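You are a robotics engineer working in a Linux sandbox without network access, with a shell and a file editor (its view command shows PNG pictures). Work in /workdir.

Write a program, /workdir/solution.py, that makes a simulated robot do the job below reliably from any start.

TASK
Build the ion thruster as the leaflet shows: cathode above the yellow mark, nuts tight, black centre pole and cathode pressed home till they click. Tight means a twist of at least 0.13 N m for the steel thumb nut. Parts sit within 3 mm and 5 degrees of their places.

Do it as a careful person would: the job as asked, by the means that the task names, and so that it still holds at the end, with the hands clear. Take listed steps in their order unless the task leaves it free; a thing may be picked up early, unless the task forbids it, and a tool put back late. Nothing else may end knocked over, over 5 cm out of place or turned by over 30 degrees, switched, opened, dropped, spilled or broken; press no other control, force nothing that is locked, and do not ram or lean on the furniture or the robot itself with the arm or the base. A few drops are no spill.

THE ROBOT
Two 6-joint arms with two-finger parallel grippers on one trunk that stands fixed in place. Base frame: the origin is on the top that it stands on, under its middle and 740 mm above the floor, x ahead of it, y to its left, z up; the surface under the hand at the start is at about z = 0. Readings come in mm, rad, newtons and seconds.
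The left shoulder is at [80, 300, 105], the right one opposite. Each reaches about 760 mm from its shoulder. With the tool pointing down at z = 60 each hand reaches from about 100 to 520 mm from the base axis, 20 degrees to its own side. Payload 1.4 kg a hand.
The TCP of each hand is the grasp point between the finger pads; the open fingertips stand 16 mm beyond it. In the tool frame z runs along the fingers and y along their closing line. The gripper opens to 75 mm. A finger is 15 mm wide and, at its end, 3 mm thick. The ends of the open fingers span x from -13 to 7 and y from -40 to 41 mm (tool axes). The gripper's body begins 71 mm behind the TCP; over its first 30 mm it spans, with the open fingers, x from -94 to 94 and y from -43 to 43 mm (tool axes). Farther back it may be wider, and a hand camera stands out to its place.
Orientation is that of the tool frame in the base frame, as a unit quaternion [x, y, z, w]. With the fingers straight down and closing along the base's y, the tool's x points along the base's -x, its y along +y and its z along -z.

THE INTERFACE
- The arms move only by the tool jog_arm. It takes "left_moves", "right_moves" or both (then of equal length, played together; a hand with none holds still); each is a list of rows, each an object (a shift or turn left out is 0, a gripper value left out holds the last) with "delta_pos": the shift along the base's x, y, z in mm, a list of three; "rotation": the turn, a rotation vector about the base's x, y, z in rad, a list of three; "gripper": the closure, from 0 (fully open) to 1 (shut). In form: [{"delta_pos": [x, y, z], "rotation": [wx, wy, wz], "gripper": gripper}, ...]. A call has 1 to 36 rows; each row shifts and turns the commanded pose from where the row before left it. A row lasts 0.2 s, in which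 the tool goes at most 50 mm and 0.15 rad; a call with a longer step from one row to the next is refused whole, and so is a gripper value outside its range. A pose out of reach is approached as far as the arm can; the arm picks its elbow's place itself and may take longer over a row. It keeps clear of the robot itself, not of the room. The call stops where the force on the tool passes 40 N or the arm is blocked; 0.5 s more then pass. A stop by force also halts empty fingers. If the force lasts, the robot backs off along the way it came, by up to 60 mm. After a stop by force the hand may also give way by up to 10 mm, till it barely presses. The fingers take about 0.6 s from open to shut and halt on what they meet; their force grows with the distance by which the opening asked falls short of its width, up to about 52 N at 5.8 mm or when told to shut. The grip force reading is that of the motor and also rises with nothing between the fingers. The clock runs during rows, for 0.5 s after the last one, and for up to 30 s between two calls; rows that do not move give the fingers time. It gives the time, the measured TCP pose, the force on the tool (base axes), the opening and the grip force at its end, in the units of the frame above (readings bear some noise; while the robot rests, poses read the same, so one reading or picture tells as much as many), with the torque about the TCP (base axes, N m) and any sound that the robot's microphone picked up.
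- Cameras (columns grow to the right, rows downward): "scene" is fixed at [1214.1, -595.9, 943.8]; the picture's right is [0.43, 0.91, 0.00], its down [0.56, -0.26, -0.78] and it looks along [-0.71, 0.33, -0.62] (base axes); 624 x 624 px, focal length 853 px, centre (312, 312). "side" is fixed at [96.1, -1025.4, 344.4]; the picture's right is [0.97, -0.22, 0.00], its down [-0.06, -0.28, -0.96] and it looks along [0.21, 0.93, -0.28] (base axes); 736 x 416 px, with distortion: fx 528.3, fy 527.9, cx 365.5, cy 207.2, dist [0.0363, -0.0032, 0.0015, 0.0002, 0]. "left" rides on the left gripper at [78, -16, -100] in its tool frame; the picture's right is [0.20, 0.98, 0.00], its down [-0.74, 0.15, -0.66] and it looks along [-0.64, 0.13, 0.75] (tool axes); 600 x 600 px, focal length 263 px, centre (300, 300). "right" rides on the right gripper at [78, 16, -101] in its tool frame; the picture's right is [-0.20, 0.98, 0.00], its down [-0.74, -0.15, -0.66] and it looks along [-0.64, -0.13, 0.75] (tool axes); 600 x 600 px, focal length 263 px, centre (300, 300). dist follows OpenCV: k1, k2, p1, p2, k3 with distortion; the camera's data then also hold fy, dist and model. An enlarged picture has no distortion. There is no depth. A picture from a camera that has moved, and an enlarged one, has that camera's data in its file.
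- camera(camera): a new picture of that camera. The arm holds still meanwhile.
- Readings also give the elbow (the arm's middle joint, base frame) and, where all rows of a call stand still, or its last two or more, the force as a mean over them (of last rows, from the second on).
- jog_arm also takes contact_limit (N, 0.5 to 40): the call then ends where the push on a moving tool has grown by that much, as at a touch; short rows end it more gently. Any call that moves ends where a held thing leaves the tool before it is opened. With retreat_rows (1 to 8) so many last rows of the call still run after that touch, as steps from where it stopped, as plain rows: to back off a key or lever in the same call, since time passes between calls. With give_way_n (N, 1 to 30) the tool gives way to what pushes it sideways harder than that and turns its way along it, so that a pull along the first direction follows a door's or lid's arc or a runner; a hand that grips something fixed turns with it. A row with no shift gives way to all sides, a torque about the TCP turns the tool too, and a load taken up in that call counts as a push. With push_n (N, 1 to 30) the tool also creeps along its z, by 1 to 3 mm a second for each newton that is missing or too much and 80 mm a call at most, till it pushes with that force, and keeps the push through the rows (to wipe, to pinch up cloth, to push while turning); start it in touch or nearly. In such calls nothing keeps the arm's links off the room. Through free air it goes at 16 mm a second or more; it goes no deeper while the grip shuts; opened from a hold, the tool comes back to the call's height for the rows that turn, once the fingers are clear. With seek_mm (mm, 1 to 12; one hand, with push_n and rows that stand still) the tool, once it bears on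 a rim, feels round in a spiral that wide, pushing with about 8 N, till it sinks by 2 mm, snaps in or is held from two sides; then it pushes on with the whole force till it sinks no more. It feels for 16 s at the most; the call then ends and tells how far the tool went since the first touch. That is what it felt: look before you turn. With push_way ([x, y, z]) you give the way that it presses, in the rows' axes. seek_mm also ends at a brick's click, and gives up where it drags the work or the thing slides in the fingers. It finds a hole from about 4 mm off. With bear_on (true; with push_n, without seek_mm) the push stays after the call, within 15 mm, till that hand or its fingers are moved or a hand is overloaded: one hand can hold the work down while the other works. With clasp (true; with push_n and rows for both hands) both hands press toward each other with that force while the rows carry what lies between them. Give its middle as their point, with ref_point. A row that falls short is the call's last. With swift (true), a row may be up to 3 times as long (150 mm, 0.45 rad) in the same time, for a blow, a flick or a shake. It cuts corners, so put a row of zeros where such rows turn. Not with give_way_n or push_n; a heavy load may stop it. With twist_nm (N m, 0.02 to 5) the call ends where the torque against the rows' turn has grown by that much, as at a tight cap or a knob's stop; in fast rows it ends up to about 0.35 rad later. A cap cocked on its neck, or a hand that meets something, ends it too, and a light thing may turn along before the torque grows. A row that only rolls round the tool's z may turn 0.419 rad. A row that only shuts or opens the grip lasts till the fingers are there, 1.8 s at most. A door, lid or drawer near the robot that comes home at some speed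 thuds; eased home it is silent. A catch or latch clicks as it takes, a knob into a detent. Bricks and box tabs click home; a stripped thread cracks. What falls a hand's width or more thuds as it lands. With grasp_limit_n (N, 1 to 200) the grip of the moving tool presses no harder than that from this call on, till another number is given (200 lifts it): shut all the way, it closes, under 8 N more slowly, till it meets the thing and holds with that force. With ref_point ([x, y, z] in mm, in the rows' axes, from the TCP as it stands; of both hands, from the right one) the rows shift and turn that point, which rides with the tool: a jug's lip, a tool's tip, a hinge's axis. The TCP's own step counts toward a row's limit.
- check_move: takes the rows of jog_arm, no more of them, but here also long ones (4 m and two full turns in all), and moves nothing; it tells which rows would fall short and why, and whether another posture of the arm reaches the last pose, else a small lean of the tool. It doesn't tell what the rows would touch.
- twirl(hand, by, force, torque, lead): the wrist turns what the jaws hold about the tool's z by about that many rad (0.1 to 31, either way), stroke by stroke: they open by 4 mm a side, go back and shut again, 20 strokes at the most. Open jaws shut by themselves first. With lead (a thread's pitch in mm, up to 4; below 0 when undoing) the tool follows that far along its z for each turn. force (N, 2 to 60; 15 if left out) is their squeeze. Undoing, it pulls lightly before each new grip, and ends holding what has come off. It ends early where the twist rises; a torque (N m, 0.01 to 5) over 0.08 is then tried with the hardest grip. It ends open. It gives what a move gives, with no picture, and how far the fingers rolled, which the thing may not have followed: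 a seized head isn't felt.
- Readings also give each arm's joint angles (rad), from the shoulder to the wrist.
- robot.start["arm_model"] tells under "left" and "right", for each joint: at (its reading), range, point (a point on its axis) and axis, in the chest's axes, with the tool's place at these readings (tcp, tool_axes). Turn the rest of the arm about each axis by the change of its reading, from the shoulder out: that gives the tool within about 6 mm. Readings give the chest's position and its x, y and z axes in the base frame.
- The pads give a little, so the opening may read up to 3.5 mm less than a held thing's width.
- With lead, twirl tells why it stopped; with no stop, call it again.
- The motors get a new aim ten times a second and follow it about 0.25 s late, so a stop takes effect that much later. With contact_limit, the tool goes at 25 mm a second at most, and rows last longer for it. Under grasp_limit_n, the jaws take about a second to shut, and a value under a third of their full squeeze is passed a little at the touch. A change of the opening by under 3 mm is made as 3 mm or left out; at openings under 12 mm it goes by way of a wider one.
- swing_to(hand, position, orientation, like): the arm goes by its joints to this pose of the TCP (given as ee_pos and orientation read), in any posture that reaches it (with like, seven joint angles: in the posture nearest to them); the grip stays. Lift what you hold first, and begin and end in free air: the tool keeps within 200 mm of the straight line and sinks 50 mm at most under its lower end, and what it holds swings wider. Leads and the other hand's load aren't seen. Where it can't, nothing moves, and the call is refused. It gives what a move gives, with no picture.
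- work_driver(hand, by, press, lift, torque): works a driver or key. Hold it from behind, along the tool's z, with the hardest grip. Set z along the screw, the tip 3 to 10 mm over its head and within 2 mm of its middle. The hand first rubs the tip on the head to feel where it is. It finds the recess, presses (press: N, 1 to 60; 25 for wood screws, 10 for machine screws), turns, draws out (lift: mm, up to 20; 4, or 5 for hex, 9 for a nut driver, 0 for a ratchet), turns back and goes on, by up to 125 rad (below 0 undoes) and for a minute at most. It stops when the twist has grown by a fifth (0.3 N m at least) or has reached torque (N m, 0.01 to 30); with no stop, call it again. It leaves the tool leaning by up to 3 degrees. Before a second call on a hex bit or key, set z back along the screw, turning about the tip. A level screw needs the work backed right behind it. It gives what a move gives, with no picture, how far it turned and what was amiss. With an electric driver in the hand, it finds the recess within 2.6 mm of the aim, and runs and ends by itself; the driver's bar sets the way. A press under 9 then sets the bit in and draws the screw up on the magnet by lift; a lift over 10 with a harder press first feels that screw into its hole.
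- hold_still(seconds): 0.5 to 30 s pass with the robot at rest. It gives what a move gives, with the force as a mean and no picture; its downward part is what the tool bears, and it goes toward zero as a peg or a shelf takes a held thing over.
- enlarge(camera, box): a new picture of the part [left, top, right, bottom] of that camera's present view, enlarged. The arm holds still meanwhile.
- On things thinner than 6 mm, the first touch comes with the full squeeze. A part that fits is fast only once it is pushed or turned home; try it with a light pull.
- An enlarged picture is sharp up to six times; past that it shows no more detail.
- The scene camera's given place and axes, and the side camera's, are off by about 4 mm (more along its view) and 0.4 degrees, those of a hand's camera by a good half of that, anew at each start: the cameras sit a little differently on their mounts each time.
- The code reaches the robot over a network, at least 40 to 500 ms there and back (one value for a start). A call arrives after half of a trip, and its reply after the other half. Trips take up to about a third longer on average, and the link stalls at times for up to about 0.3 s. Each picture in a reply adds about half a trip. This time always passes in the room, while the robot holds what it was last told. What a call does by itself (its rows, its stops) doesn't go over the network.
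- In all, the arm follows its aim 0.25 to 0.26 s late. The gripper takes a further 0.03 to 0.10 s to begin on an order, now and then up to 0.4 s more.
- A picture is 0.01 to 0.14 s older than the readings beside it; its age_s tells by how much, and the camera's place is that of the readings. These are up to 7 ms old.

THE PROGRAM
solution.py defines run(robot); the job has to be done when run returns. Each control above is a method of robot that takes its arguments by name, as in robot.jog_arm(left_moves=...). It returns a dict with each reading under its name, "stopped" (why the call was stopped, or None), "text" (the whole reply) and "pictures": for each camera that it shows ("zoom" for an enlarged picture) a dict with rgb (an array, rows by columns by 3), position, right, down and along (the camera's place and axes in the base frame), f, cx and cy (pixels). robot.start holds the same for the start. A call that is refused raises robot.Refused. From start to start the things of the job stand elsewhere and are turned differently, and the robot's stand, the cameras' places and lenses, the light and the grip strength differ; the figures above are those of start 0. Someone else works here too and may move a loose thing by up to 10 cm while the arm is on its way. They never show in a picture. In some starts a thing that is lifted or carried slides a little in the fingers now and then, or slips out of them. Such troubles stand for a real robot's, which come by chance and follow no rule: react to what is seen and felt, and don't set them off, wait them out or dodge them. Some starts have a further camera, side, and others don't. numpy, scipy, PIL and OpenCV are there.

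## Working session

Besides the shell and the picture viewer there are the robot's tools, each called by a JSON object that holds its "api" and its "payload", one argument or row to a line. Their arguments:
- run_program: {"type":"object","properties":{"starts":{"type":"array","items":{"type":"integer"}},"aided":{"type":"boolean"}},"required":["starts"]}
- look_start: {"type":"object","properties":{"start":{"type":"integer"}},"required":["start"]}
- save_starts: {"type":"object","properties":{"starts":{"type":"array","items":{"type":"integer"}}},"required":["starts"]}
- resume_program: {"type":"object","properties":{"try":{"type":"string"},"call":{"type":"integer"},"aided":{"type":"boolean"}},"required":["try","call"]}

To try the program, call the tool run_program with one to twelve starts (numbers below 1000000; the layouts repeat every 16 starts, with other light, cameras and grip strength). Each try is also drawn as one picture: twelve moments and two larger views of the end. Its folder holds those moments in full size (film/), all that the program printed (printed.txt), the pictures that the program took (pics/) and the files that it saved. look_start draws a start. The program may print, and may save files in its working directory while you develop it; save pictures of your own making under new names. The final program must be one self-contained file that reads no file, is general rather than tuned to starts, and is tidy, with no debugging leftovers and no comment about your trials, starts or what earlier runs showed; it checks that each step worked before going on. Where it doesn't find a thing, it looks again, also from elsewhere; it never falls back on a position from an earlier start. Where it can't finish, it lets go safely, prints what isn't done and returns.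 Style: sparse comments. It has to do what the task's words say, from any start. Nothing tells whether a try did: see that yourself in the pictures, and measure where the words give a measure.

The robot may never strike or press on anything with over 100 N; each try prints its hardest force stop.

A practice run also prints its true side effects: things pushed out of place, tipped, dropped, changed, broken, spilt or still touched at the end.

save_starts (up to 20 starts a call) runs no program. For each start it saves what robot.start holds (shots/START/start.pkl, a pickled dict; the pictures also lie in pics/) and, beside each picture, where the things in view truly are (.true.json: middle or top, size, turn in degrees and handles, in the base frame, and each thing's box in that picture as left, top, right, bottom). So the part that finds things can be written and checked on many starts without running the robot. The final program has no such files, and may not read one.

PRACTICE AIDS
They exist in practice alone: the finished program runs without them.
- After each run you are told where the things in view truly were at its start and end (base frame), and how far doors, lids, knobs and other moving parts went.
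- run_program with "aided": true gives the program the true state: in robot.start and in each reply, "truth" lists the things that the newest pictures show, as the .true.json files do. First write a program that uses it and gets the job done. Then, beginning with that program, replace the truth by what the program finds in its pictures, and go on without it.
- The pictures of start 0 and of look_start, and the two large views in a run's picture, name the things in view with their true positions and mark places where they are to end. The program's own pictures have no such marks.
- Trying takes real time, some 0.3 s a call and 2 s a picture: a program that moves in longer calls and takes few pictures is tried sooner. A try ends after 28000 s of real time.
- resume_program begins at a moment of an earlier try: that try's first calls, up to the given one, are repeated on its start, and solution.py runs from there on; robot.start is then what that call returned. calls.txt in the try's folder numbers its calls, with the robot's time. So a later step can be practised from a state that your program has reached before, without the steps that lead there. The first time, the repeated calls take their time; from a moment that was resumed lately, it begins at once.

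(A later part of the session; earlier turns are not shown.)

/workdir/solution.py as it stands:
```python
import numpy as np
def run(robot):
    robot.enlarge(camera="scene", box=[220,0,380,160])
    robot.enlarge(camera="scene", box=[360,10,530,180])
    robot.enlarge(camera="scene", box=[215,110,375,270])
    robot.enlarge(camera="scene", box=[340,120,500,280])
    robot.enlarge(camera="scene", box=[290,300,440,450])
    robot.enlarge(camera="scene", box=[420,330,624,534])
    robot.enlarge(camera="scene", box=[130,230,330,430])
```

{"api": "run_program", "payload": {
  "starts": [3],
  "aided": true
}}

```text
start 3: the program ran to its end; ended at 2 s after 7 calls; force stops 0; side effects: none; picture: runs/002_start3/film.png
truly, at the start (base frame, mm): small coil middle [406.0, 188.0, 23.0], turned -92.0 degrees; ceramic channel middle [240.0, -222.0, 28.0], turned -97.0 degrees; anode ring middle [375.0, -233.0, 13.0], turned -97.0 degrees; large coil middle [409.0, 263.0, 26.0], turned -92.0 degrees; large coil middle [403.0, 113.0, 26.0], turned -92.0 degrees; large coil middle [483.0, 225.0, 26.0], turned -92.0 degrees; large coil middle [479.0, 145.0, 26.0], turned -92.0 degrees; pole plate middle [343.0, -352.0, 16.0], turned -97.0 degrees; steel thumb nut middle [331.0, 270.0, 12.0], turned -92.0 degrees; steel thumb nut middle [329.0, 218.0, 12.0], turned -92.0 degrees; steel thumb nut middle [327.0, 166.0, 12.0], turned -92.0 degrees; steel thumb nut middle [325.0, 114.0, 12.0], turned -92.0 degrees; centre pole middle [226.0, -303.0, 12.0], turned -97.0 degrees; hollow cathode middle [272.0, -137.0, 8.0], turned -82.0 degrees; blue kit tray middle [298.0, -302.0, 6.0], turned -97.0 degrees; black kit tray middle [406.0, 188.0, 6.0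], turned -92.0 degrees
truly, at the end (base frame, mm): small coil middle [406.0, 188.0, 23.0], turned -92.0 degrees; ceramic channel middle [240.0, -222.0, 28.0], turned -97.0 degrees; anode ring middle [375.0, -233.0, 13.0], turned -97.0 degrees; large coil middle [409.0, 263.0, 26.0], turned -92.0 degrees; large coil middle [403.0, 113.0, 26.0], turned -92.0 degrees; large coil middle [483.0, 225.0, 26.0], turned -92.0 degrees; large coil middle [479.0, 145.0, 26.0], turned -92.0 degrees; pole plate middle [343.0, -352.0, 16.0], turned -97.0 degrees; steel thumb nut middle [331.0, 270.0, 12.0], turned -92.0 degrees; steel thumb nut middle [329.0, 218.0, 12.0], turned -92.0 degrees; steel thumb nut middle [327.0, 166.0, 12.0], turned -92.0 degrees; steel thumb nut middle [325.0, 114.0, 12.0], turned -92.0 degrees; centre pole middle [226.0, -303.0, 12.0], turned -97.0 degrees; hollow cathode middle [272.0, -137.0, 8.0], turned -82.0 degrees; blue kit tray middle [298.0, -302.0, 6.0], turned -97.0 degrees; black kit tray middle [406.0, 188.0, 6.0], turned -92.0 degrees
```

{"api": "look_start", "payload": {
  "start": 3
}}

```text
time_s: 0.0
left_ee_pos: [399.0, 298.0, 134.0]
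left_orientation: [-0.001, 1.0, -0.002, 0.003]
left_force: [0.0, 0.3, 0.1]
left_ft_torque: [-0.02, 0.03, -0.02]
left_finger_gap: 75.1
left_grasp_force: 0.1
left_joint angles: [0.003, 0.435, 0.0, 1.257, 1.445, 1.567, 0.005]
left_elbow: [190.9, 299.0, 343.8]
right_ee_pos: [397.0, -298.5, 129.9]
right_orientation: [0.003, 1.0, 0.001, -0.005]
right_force: [0.0, 0.6, -0.7]
right_ft_torque: [0.0, -0.01, 0.01]
right_finger_gap: 75.1
right_grasp_force: 0.0
right_joint angles: [0.003, 0.44, 0.0, 1.269, 1.443, 1.569, 0.007]
right_elbow: [193.0, -300.0, 344.1]
chest position: [0.1, -0.1, 105.0]
chest axes: [[1.0, 0.0, 0.0], [0.0, 1.0, 0.0], [0.0, 0.0, 1.0]]
pictures: runs/003_start3/pics/000_scene.png, runs/003_start3/pics/000_right.png, runs/003_start3/pics/000_left.png, runs/003_start3/pics/000_side.png
```

```bash
cd /workdir; ls -R runs/002_start3; cat runs/002_start3/calls.txt; cat runs/002_start3/pics/001*.json; python3 -c "
from PIL import Image
import glob
fs=sorted(glob.glob('runs/002_start3/pics/*zoom*.png'))
print([Image.open(f).size for f in fs])
im=Image.new('RGB',(1300,1300))
for i in range(4): im.paste(Image.open(fs[i]),((i%2)*650,(i//2)*650))
im.save('pics/leaf.png')
"
```

```text
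runs/002_start3:
calls.txt
film
film.png
pics
printed.txt
solution.py

runs/002_start3/film:
00_0s.png
01_0s.png
02_0s.png
03_0s.png
04_0s.png
05_0s.png
06_2s.png
07_2s.png
08_2s.png
09_2s.png
10_2s.png
11_2s.png

runs/002_start3/pics:
000_left.json
000_left.png
000_right.json
000_right.png
000_scene.json
000_scene.png
000_side.json
000_side.png
001_zoom.json
001_zoom.png
002_zoom.json
002_zoom.png
003_zoom.json
003_zoom.png
004_zoom.json
004_zoom.png
005_zoom.json
005_zoom.png
006_zoom.json
006_zoom.png
007_zoom.json
007_zoom.png
1 0.2 s enlarge
2 0.6 s enlarge
3 0.9 s enlarge
4 1.2 s enlarge
5 1.5 s enlarge
6 1.8 s enlarge
7 2.0 s enlarge
{"position": [30.1, -15.6, 1005.2], "right": [0.1605, -0.987, 0.0], "down": [-0.9122, -0.1484, -0.3818], "along": [0.3769, 0.0613, -0.9242], "f": 2664.8, "cx": 358.8, "cy": 1216.8, "age_s": 0.128}[(624, 624), (624, 624), (624, 624), (624, 624), (624, 624), (624, 624), (624, 624)]
```

View /workdir/pics/leaf.png

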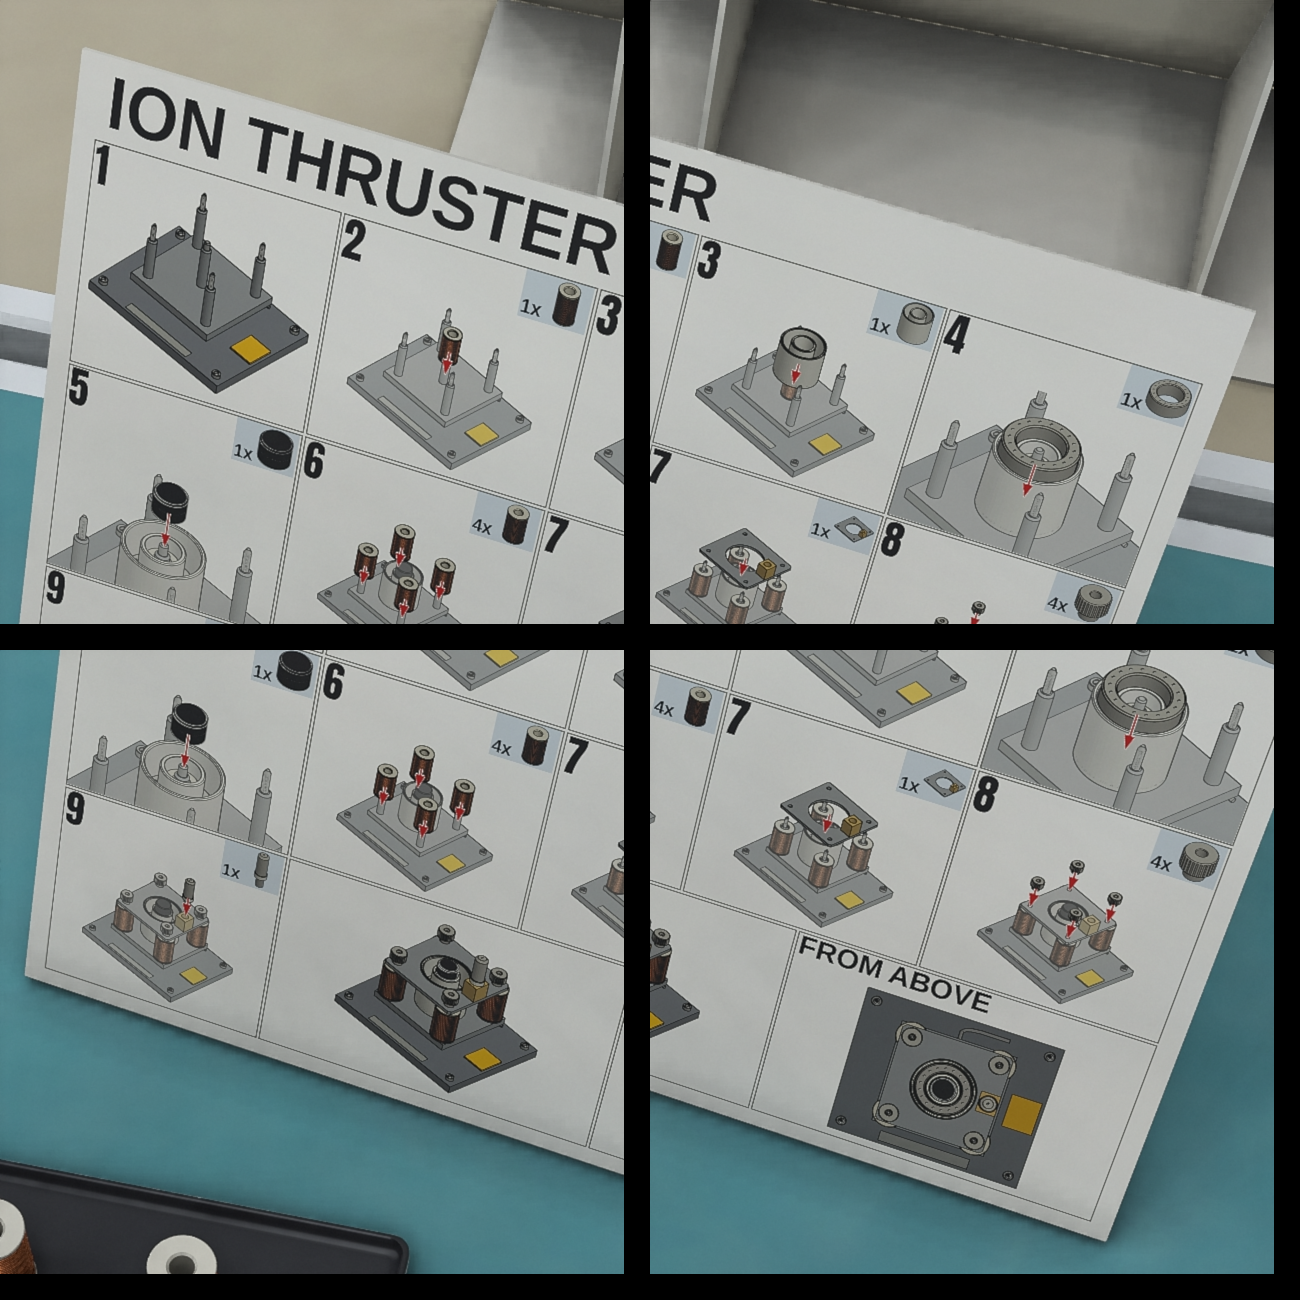

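View /workdir/runs/003_start3/pics/000_scene.png

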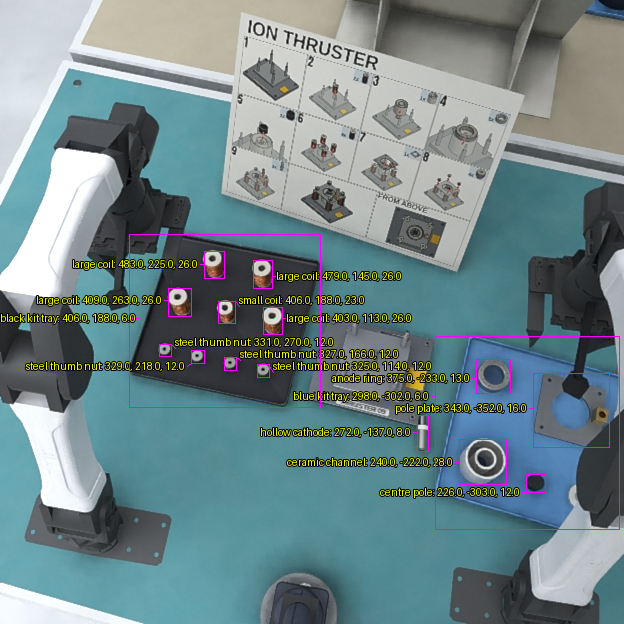

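```bash
cd /workdir; python3 -c "
from PIL import Image
import glob
fs=sorted(glob.glob('runs/002_start3/pics/*zoom*.png'))
im=Image.new('RGB',(1872,624))
for i in range(3): im.paste(Image.open(fs[i+4]),(i*624,0))
im.save('pics/leaf.png')
"
```

```text
(no output)
```

View /workdir/pics/leaf.png

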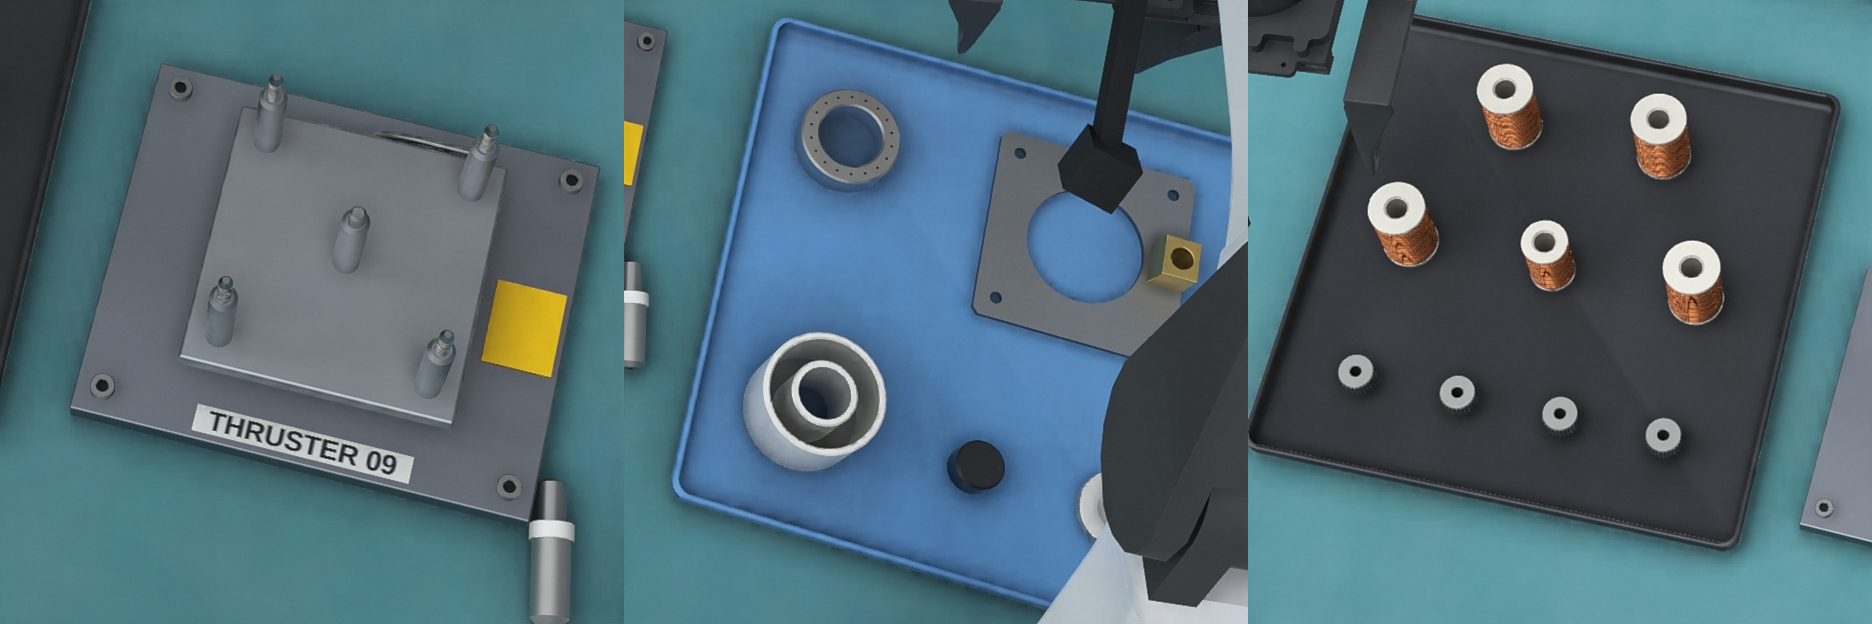

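```bash
mkdir -p /workdir/dev; cd /workdir/dev; cat > kin0.py <<'EOF'
import numpy as np, pickle
from scipy.spatial.transform import Rotation as Rot
st=pickle.load(open('/workdir/shots/0/start.pkl','rb'))
class Kin:
    def __init__(s,m,chest):
        ix=[0,1,3,4,5,6]
        s.q0=np.array(m['at'])[ix]; s.lim=np.array(m['range'])[ix]
        s.pt=np.array(m['point'])[ix]+chest; a=np.array(m['axis'])[ix]; s.ax=a/np.linalg.norm(a,axis=1)[:,None]
        s.p0=np.array(m['tcp'])+chest; s.R0=Rot.from_matrix(np.array(m['tool_axes']).T).as_matrix()
    def fk(s,q):
        R=np.eye(3);t=np.zeros(3);A=[];P=[]
        for i in range(6):
            A.append(R@s.ax[i]);P.append(R@s.pt[i]+t)
            r=Rot.from_rotvec(s.ax[i]*(q[i]-s.q0[i])).as_matrix()
            t=t+R@(s.pt[i]-r@s.pt[i]);R=R@r
        p=R@s.p0+t;A=np.array(A);P=np.array(P)
        return p,R@s.R0,np.vstack([np.cross(A,p-P).T,A.T]),P
    def ik(s,p,R,q=None):
        q=s.q0.copy() if q is None else q.copy()
        for k in range(60):
            pp,RR,J,_=s.fk(q)
            e=np.r_[p-pp,200*Rot.from_matrix(R@RR.T).as_rotvec()];J=J*np.array([1,1,1,200,200,200])[:,None]
            if np.linalg.norm(e)<.01:break
            d=np.linalg.solve(J.T@J+100*np.eye(6),J.T@e);d*=min(1,.4/np.abs(d).max());q=q+d
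        return q,np.linalg.norm(e)
D=np.diag([-1.,1,-1])
if __name__=='__main__':
    k=Kin(st['arm_model']['right'],np.array([0,0,105.]))
    for z in (20,60,100,130,160,190,220,250):
        out=[]
        for r in (80,120,160,200,250,300,350,400,450,500,550,600):
            q,e=k.ik(np.array([60+r,-300,z]),D)
            ok=e<1 and np.all(q>=k.lim[:,0]) and np.all(q<=k.lim[:,1])
            out.append(f'{q[3]:5.2f}{"*" if ok else " "}' if e<1 else '  --  ')
        print(z,' '.join(out))
EOF
python3 kin0.py; python3 -c "
import json,glob,pickle,numpy as np
for s in range(16):
    st=pickle.load(open(f'/workdir/shots/{s}/start.pkl','rb'))
    print(s,[ (c,p['f'],p['rgb'].shape[:2],p.get('dist')) for c,p in st['pictures'].items() if c!='side'], st['pictures']['side']['position'], st['chest position'], st['arm_model']['left']['point'][0],st['arm_model']['right']['point'][0])
"
```

```text
20  1.05*  0.95*  0.90*  0.88*  0.90*  0.95*  1.04*  1.16*  1.38*   --     --     --  
60  1.24*  1.14*  1.08*  1.06*  1.06*  1.10*  1.18*  1.31*  1.60    --     --     --  
100  1.40*  1.31*  1.25*  1.22*  1.22*  1.26*  1.33*  1.48*   --     --     --     --  
130  1.51*  1.43*  1.37*  1.34*  1.34*  1.38*  1.46*  1.63    --     --     --     --  
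160  1.61   1.54   1.49*  1.46*  1.46*  1.50*  1.59   1.94    --     --     --     --  
190  1.72   1.65   1.60   1.58   1.58   1.63   1.76    --     --     --     --     --  
220  1.82   1.76   1.72   1.70   1.71   1.78   2.05    --     --     --     --     --  
250  1.93   1.88   1.84   1.83   1.86   1.97    --     --     --     --     --     --  
0 [('scene', 852.6, (624, 624), None), ('right', 263.1, (600, 600), None), ('left', 263.1, (600, 600), None)] [   96.1 -1025.4   344.4] [-0.2, -0.0, 105.0] [60.0, 300.0, -40.9] [60.0, -300.0, -40.9]
1 [('scene', 770.7, (624, 624), None), ('right', 263.1, (600, 600), None), ('left', 263.1, (600, 600), None)] [  523.6 -1006.    477.9] [0.0, -0.1, 105.1] [60.0, 300.0, -40.9] [60.0, -300.0, -40.9]
2 [('scene', 857.2, (624, 624), None), ('right', 263.1, (600, 600), None), ('left', 263.1, (600, 600), None)] [  778.1 -1025.    435.7] [-0.0, 0.0, 105.0] [60.0, 300.0, -40.9] [60.0, -300.0, -40.9]
3 [('scene', 683.3, (624, 624), None), ('right', 263.1, (600, 600), None), ('left', 263.1, (600, 600), None)] [ 307.6 1138.   407.3] [0.1, -0.1, 105.0] [60.0, 300.0, -40.9] [60.0, -300.0, -40.9]
4 [('scene', 857.2, (624, 624), None), ('right', 263.1, (600, 600), None), ('left', 263.1, (600, 600), None)] [  118.6 -1005.4   355.4] [-0.2, 0.1, 105.2] [60.0, 300.0, -40.9] [60.0, -300.0, -40.9]
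5 [('scene', 591.9, (624, 624), None), ('right', 263.1, (600, 600), None), ('left', 263.1, (600, 600), None)] [ -24.7 1160.1  487.3] [-0.2, 0.0, 104.9] [60.0, 300.0, -40.9] [60.0, -300.0, -40.9]
6 [('scene', 857.2, (624, 624), None), ('right', 263.1, (600, 600), None), ('left', 263.1, (600, 600), None)] [862.5 608.1 380.1] [0.0, -0.1, 104.9] [60.0, 300.0, -40.9] [60.0, -300.0, -40.9]
7 [('scene', 854.2, (624, 624), None), ('right', 263.1, (600, 600), None), ('left', 263.1, (600, 600), None)] [  61.2 -864.3  374. ] [0.1, 0.1, 104.9] [60.0, 300.0, -40.9] [60.0, -300.0, -40.9]
8 [('scene', 556.6, (624, 624), None), ('right', 263.1, (600, 600), None), ('left', 263.1, (600, 600), None)] [ -72.5  -30.6 1044.2] [0.1, -0.1, 105.0] [60.0, 300.0, -40.9] [60.0, -300.0, -40.9]
9 [('scene', 597.1, (624, 624), None), ('right', 263.1, (600, 600), None), ('left', 263.1, (600, 600), None)] [-292.9  955.8  584.5] [-0.1, 0.0, 105.1] [60.0, 300.0, -40.9] [60.0, -300.0, -40.9]
10 [('scene', 752.9, (624, 624), None), ('right', 263.1, (600, 600), None), ('left', 263.1, (600, 600), None)] [  226.2 -1024.3   430.7] [0.0, -0.0, 105.1] [60.0, 300.0, -40.9] [60.0, -300.0, -40.9]
11 [('scene', 843.6, (624, 624), None), ('right', 263.1, (600, 600), None), ('left', 263.1, (600, 600), None)] [  -56.6 -1039.4   366.2] [0.0, 0.1, 105.2] [60.0, 300.0, -40.9] [60.0, -300.0, -40.9]
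12 [('scene', 857.2, (624, 624), None), ('right', 263.1, (600, 600), None), ('left', 263.1, (600, 600), None)] [   53.7 -1093.3   383.1] [0.0, 0.1, 104.8] [60.0, 300.0, -40.9] [60.0, -300.0, -40.9]
13 [('scene', 857.2, (624, 624), None), ('right', 263.1, (600, 600), None), ('left', 263.1, (600, 600), None)] [ -235.3 -1589.6   433.2] [-0.1, 0.1, 105.2] [60.0, 300.0, -40.9] [60.0, -300.0, -40.9]
14 [('scene', 857.2, (624, 624), None), ('right', 263.1, (600, 600), None), ('left', 263.1, (600, 600), None)] [1078.  -139.7  543.2] [-0.1, 0.0, 105.0] [60.0, 300.0, -40.9] [60.0, -300.0, -40.9]
15 [('scene', 641.6, (624, 624), None), ('right', 263.1, (600, 600), None), ('left', 263.1, (600, 600), None)] [ 146.9  112.1 1059.6] [0.1, 0.0, 105.1] [60.0, 300.0, -40.9] [60.0, -300.0, -40.9]
```

```bash
cd /workdir/dev; cat > lay.py <<'EOF'
import json,glob,pickle,numpy as np,cv2
def truth(s):
    T={}
    for f in glob.glob(f'/workdir/shots/{s}/pics/*.true.json'):
        for t in json.load(open(f))['things']:
            T[(t['name'],tuple(t['centre']))]=t
    return list(T.values())
def proj(c,P):
    d=P-c['position'];z=d@c['along'];x=d@c['right']/z;y=d@c['down']/z
    if 'dist' in c:
        k1,k2,p1,p2,k3=c['dist'];r=x*x+y*y;g=1+k1*r+k2*r*r+k3*r**3
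        x,y=x*g+2*p1*x*y+p2*(r+2*x*x),y*g+p1*(r+2*y*y)+2*p2*x*y
    return np.stack([c['f']*x+c['cx'],c.get('fy',c['f'])*y+c['cy']],-1),z
if __name__=='__main__':
    out=np.zeros((4*400,4*600,3),np.uint8)
    for s in range(16):
        st=pickle.load(open(f'/workdir/shots/{s}/start.pkl','rb'));c=st['pictures']['scene']
        X,Y=np.meshgrid(750-2*np.arange(400),450-2*np.arange(600),indexing='ij')
        uv,z=proj(c,np.stack([X,Y,0*X+8],-1).astype(float))
        im=cv2.remap(c['rgb'],uv[...,0].astype('f')-.5,uv[...,1].astype('f')-.5,1)
        for y in (300,-300):
            cv2.circle(im,((450-y)//2,(750-60)//2),230,(255,0,0),1)
        for t in truth(s):
            cv2.circle(im,(int((450-t['centre'][1])/2),int((750-t['centre'][0])/2)),3,(255,0,255),-1)
        cv2.putText(im,str(s),(5,25),0,1,(255,255,0),2)
        out[s//4*400:s//4*400+400,s%4*600:s%4*600+600]=im
    cv2.imwrite('/workdir/pics/lay.png',cv2.resize(out[...,::-1],None,fx=.8,fy=.8,interpolation=cv2.INTER_AREA))
EOF
python3 lay.py
```

```text
(no output)
```

View /workdir/pics/lay.png

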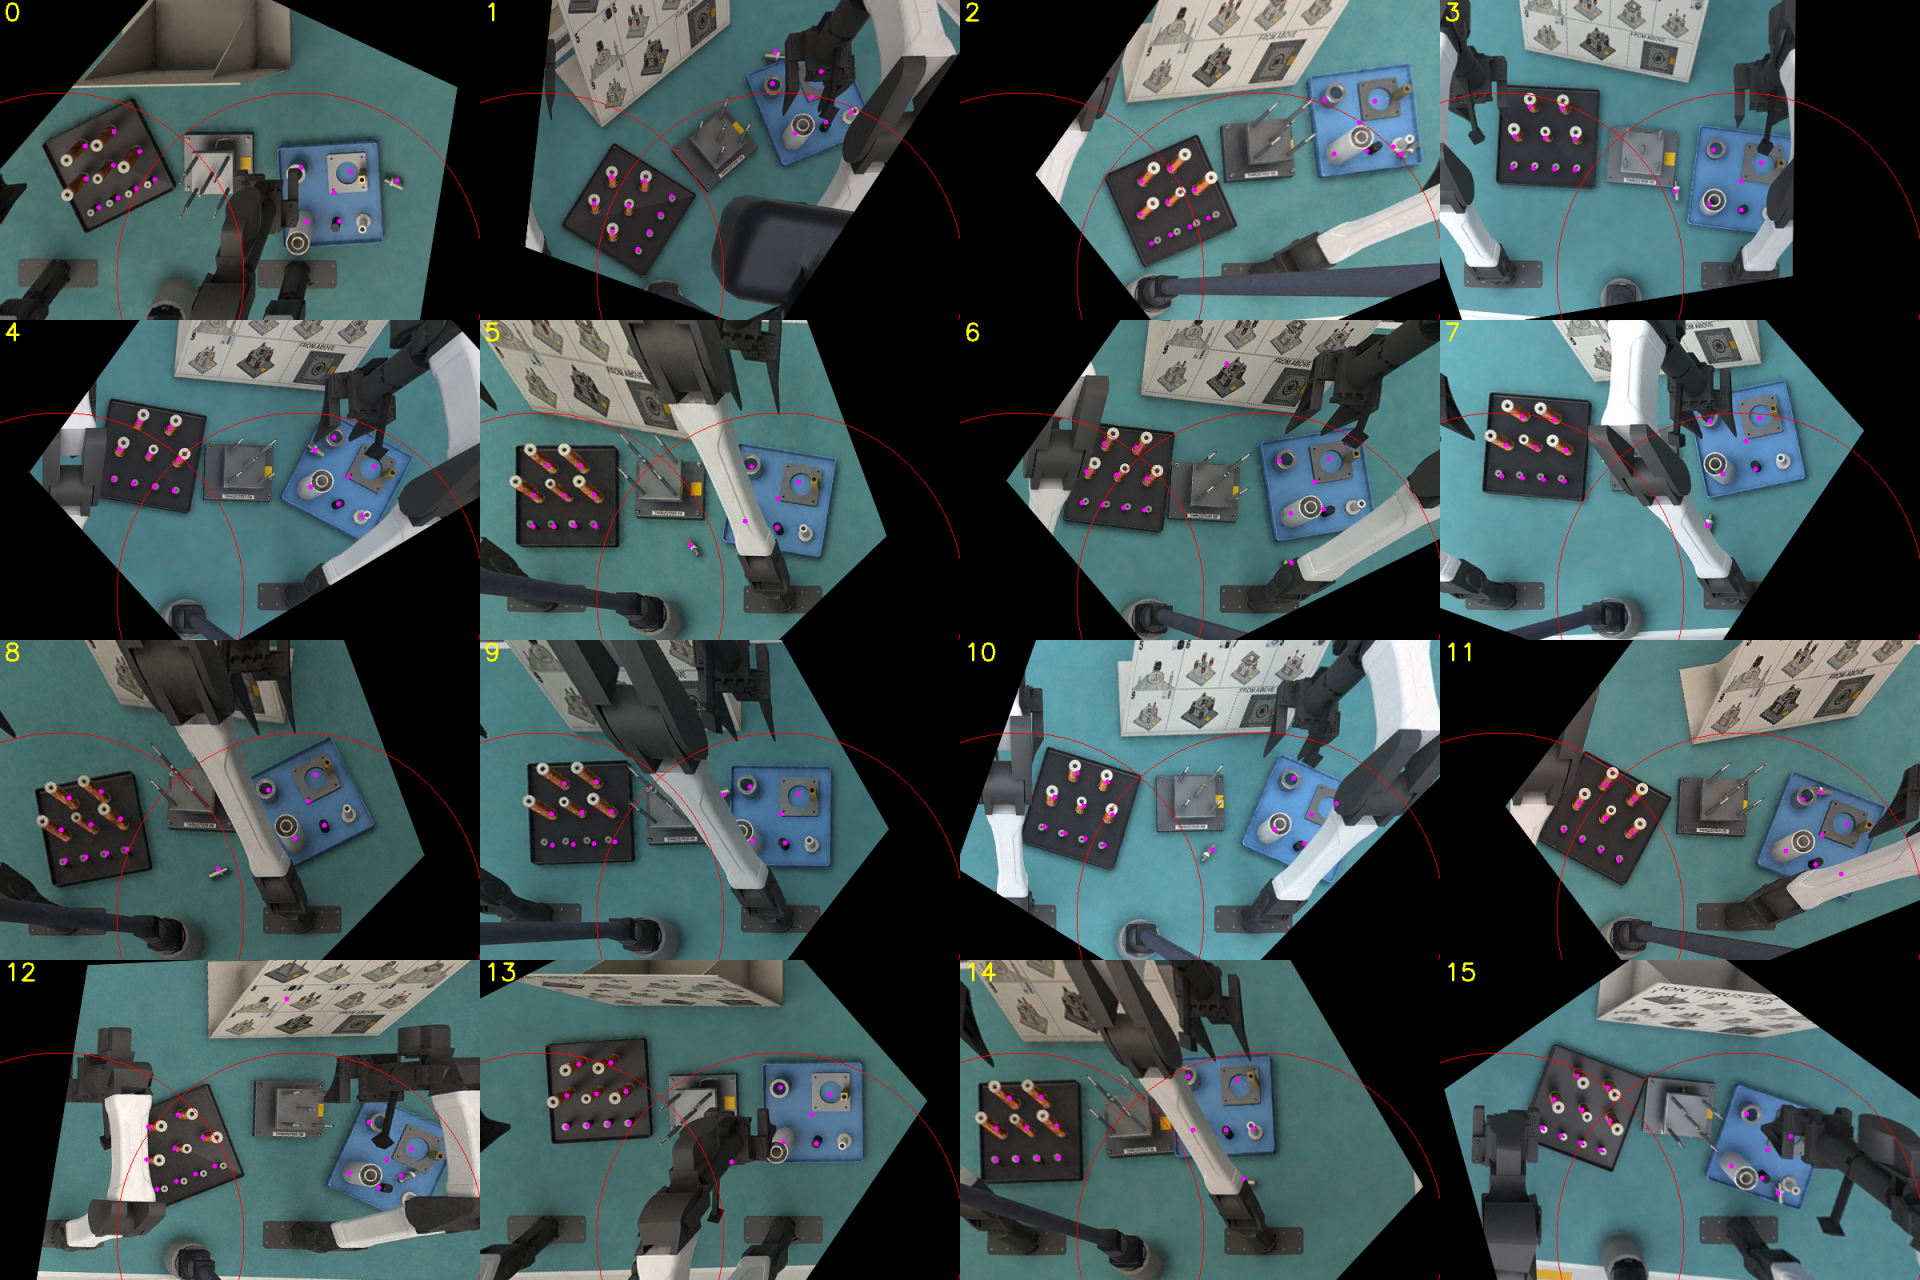

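```bash
cd /workdir; cat > dev/exp_base.py <<'EOF'
import numpy as np, pickle
from scipy.spatial.transform import Rotation as Rot
np.set_printoptions(precision=2,suppress=True,linewidth=200)
DOWN=np.diag([-1.,1,-1])
def rz(a): return Rot.from_rotvec([0,0,a]).as_matrix()
def ry(a): return Rot.from_rotvec([0,a,0]).as_matrix()
def rx(a): return Rot.from_rotvec([a,0,0]).as_matrix()
class A:
    def __init__(s,robot,side):
        s.r=robot;s.s=side;s.last=robot.start;s.cp,s.cR=s.pose();s.log=[]
    def pose(s):
        return np.array(s.last[s.s+'_ee_pos']),Rot.from_quat(s.last[s.s+'_orientation']).as_matrix()
    def jog(s,rows,**k):
        s.last=s.r.jog_arm(**{s.s+'_moves':rows},**k)
        for r in rows:
            s.cp=s.cp+np.array(r.get('delta_pos',[0,0,0]));s.cR=Rot.from_rotvec(r.get('rotation',[0,0,0])).as_matrix()@s.cR
        return s.last
    def to(s,p,R=None,step=25,**k):
        R=s.cR if R is None else R
        d=np.array(p)-s.cp;w=Rot.from_matrix(R@s.cR.T).as_rotvec()
        n=int(max(1,np.ceil(np.linalg.norm(d)/step),np.ceil(np.linalg.norm(w)/.12)))
        return s.jog([{'delta_pos':list(map(float,d/n)),'rotation':list(map(float,w/n))}]*n,**k)
    def show(s,tag=''):
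        p,R=s.pose()
        print(tag,'t',s.last['time_s'],'cmd',s.cp,'err',p-s.cp,'rot',np.degrees(Rot.from_matrix(R@s.cR.T).as_rotvec()),'F',s.last[s.s+'_force'],'T',s.last[s.s+'_ft_torque'],'q',s.last[s.s+'_joint angles'],s.last['stopped'])
EOF
cat dev/exp_base.py > solution.py; cat >> solution.py <<'EOF'
def run(robot):
    a=A(robot,'right')
    r=a.jog([{}]);a.show('zero');print(r['text'],list(r['pictures']))
    a.jog([{}]);a.show('zero')
    a.to([330,-200,140]);a.show('move')
    a.jog([{}]);a.show('zero')
    a.jog([{}]*3);a.show('zero')
    for ax in range(3):
        for sg in (1,-1):
            for i in range(8):
                d=np.zeros(3);d[ax]=sg*1.0
                a.to(a.cp+d);a.show(f'ax{ax} {sg}')
    r=robot.camera(camera='right');print(r['text'])
    r=robot.enlarge(camera='right',box=[200,100,400,300]);print(r['text'])
    r=robot.check_move(right_moves=[{'delta_pos':[300,0,0]}]);print(r)
    r=robot.hold_still(seconds=1);print(r['text'])
EOF
```

```text
(no output)
```

{"api": "run_program", "payload": {
  "starts": [3]
}}

```text
start 3: the program ran to its end; ended at 51 s after 57 calls; force stops 0; side effects: none; picture: runs/004_start3/film.png
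truly, at the start (base frame, mm): small coil middle [406.0, 188.0, 23.0], turned -92.0 degrees; ceramic channel middle [240.0, -222.0, 28.0], turned -97.0 degrees; anode ring middle [375.0, -233.0, 13.0], turned -97.0 degrees; large coil middle [409.0, 263.0, 26.0], turned -92.0 degrees; large coil middle [403.0, 113.0, 26.0], turned -92.0 degrees; large coil middle [483.0, 225.0, 26.0], turned -92.0 degrees; large coil middle [479.0, 145.0, 26.0], turned -92.0 degrees; pole plate middle [343.0, -352.0, 16.0], turned -97.0 degrees; steel thumb nut middle [331.0, 270.0, 12.0], turned -92.0 degrees; steel thumb nut middle [329.0, 218.0, 12.0], turned -92.0 degrees; steel thumb nut middle [327.0, 166.0, 12.0], turned -92.0 degrees; steel thumb nut middle [325.0, 114.0, 12.0], turned -92.0 degrees; centre pole middle [226.0, -303.0, 12.0], turned -97.0 degrees; hollow cathode middle [272.0, -137.0, 8.0], turned -82.0 degrees; blue kit tray middle [298.0, -302.0, 6.0], turned -97.0 degrees; black kit tray middle [406.0, 188.0, 6.0], turned -92.0 degrees
truly, at the end (base frame, mm): small coil middle [406.0, 188.0, 23.0], turned -92.0 degrees; ceramic channel middle [240.0, -222.0, 28.0], turned -97.0 degrees; anode ring middle [375.0, -233.0, 13.0], turned -97.0 degrees; large coil middle [409.0, 263.0, 26.0], turned -92.0 degrees; large coil middle [403.0, 113.0, 26.0], turned -92.0 degrees; large coil middle [483.0, 225.0, 26.0], turned -92.0 degrees; large coil middle [479.0, 145.0, 26.0], turned -92.0 degrees; pole plate middle [343.0, -352.0, 16.0], turned -97.0 degrees; steel thumb nut middle [331.0, 270.0, 12.0], turned -92.0 degrees; steel thumb nut middle [329.0, 218.0, 12.0], turned -92.0 degrees; steel thumb nut middle [327.0, 166.0, 12.0], turned -92.0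 degrees; steel thumb nut middle [325.0, 114.0, 12.0], turned -92.0 degrees; centre pole middle [226.0, -303.0, 12.0], turned -97.0 degrees; hollow cathode middle [272.0, -137.0, 8.0], turned -82.0 degrees; black kit tray middle [406.0, 188.0, 6.0], turned -92.0 degrees; blue kit tray middle [298.0, -302.0, 6.0], turned -97.0 degrees
 q [0.307, 0.234, 0.0, 1.478, 1.438, 1.566, 0.311] None
ax2 -1 t 43.0 cmd [ 330. -200.  146.] err [-0.2  0.1 -0.4] rot [0.   0.11 0.  ] F [0.2, 0.9, -0.6] T [0.02, 0.03, 0.02] q [0.305, 0.232, 0.0, 1.485, 1.435, 1.566, 0.311] None
ax2 -1 t 43.9 cmd [ 330. -200.  145.] err [-0.6  0.3 -0.1] rot [0.   0.11 0.11] F [0.7, 0.3, 0.9] T [0.02, 0.0, 0.02] q [0.307, 0.232, 0.0, 1.491, 1.433, 1.566, 0.311] None
ax2 -1 t 44.8 cmd [ 330. -200.  144.] err [-0.  -0.2  0.2] rot [0.   0.11 0.  ] F [0.1, 0.7, -0.9] T [0.02, 0.03, -0.01] q [0.304, 0.232, 0.0, 1.492, 1.429, 1.566, 0.311] None
ax2 -1 t 45.7 cmd [ 330. -200.  143.] err [-0.4 -0.1  0.2] rot [0.   0.23 0.  ] F [1.2, -0.1, 0.8] T [-0.01, -0.01, -0.01] q [0.305, 0.232, 0.0, 1.496, 1.426, 1.566, 0.311] None
ax2 -1 t 46.6 cmd [ 330. -200.  142.] err [0.1 0.2 0.7] rot [0.   0.11 0.11] F [0.9, 0.4, 0.5] T [-0.03, -0.01, -0.04] q [0.305, 0.232, 0.0, 1.497, 1.422, 1.566, 0.311] None
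ax2 -1 t 47.5 cmd [ 330. -200.  141.] err [-0.3  0.4 -0.3] rot [0.   0.23 0.11] F [0.4, 0.3, 0.3] T [-0.02, -0.03, -0.01] q [0.307, 0.232, 0.0, 1.506, 1.415, 1.566, 0.311] None
ax2 -1 t 48.3 cmd [ 330. -200.  140.] err [-0.   0.6 -0. ] rot [0.   0.11 0.11] F [0.6, -1.0, 1.4] T [0.0, 0.02, 0.02] q [0.307, 0.232, 0.0, 1.508, 1.412, 1.566, 0.311] None
taken
3.00 times; it has an f, cx and cy of its own
{'stopped': None, 'text': 'right hand would fall short: row 1 (row 1: joint 4 at its end (1 is at the shoulder); short by 222.0 mm and 0.0 rad; no clear posture reaches the last pose from here)', 'right hand would fall short': 'row 1 (row 1: joint 4 at its end (1 is at the shoulder); short by 222.0 mm and 0.0 rad; no clear posture reaches the last pose from here)', 'pictures': {}}
time_s: 50.9
left_ee_pos: [399.0, 297.9, 134.0]
left_orientation: [-0.001, 1.0, -0.002, 0.003]
left_force: [0.0, -1.2, -0.3]
left_mean force: [-0.12, -0.09, -0.03]
left_ft_torque: [0.02, 0.04, 0.0]
left_finger_gap: 75.1
left_grasp_force: 0.0
left_joint angles: [0.003, 0.435, 0.0, 1.257, 1.445, 1.567, 0.005]
left_elbow: [190.9, 299.0, 343.8]
right_ee_pos: [330.0, -199.4, 140.0]
right_orientation: [0.002, 1.0, 0.001, -0.006]
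right_force: [0.3, -0.2, 0.5]
right_mean force: [0.49, 0.34, 0.52]
right_ft_torque: [-0.03, 0.02, -0.01]
right_finger_gap: 75.1
right_grasp_force: 0.1
right_joint angles: [0.307, 0.232, 0.0, 1.508, 1.412, 1.566, 0.311]
right_elbow: [136.9, -276.0, 361.9]
chest position: [0.1, -0.1, 105.0]
chest axes: [[1.0, 0.0, 0.0], [0.0, 1.0, 0.0], [0.0, 0.0, 1.0]]
```

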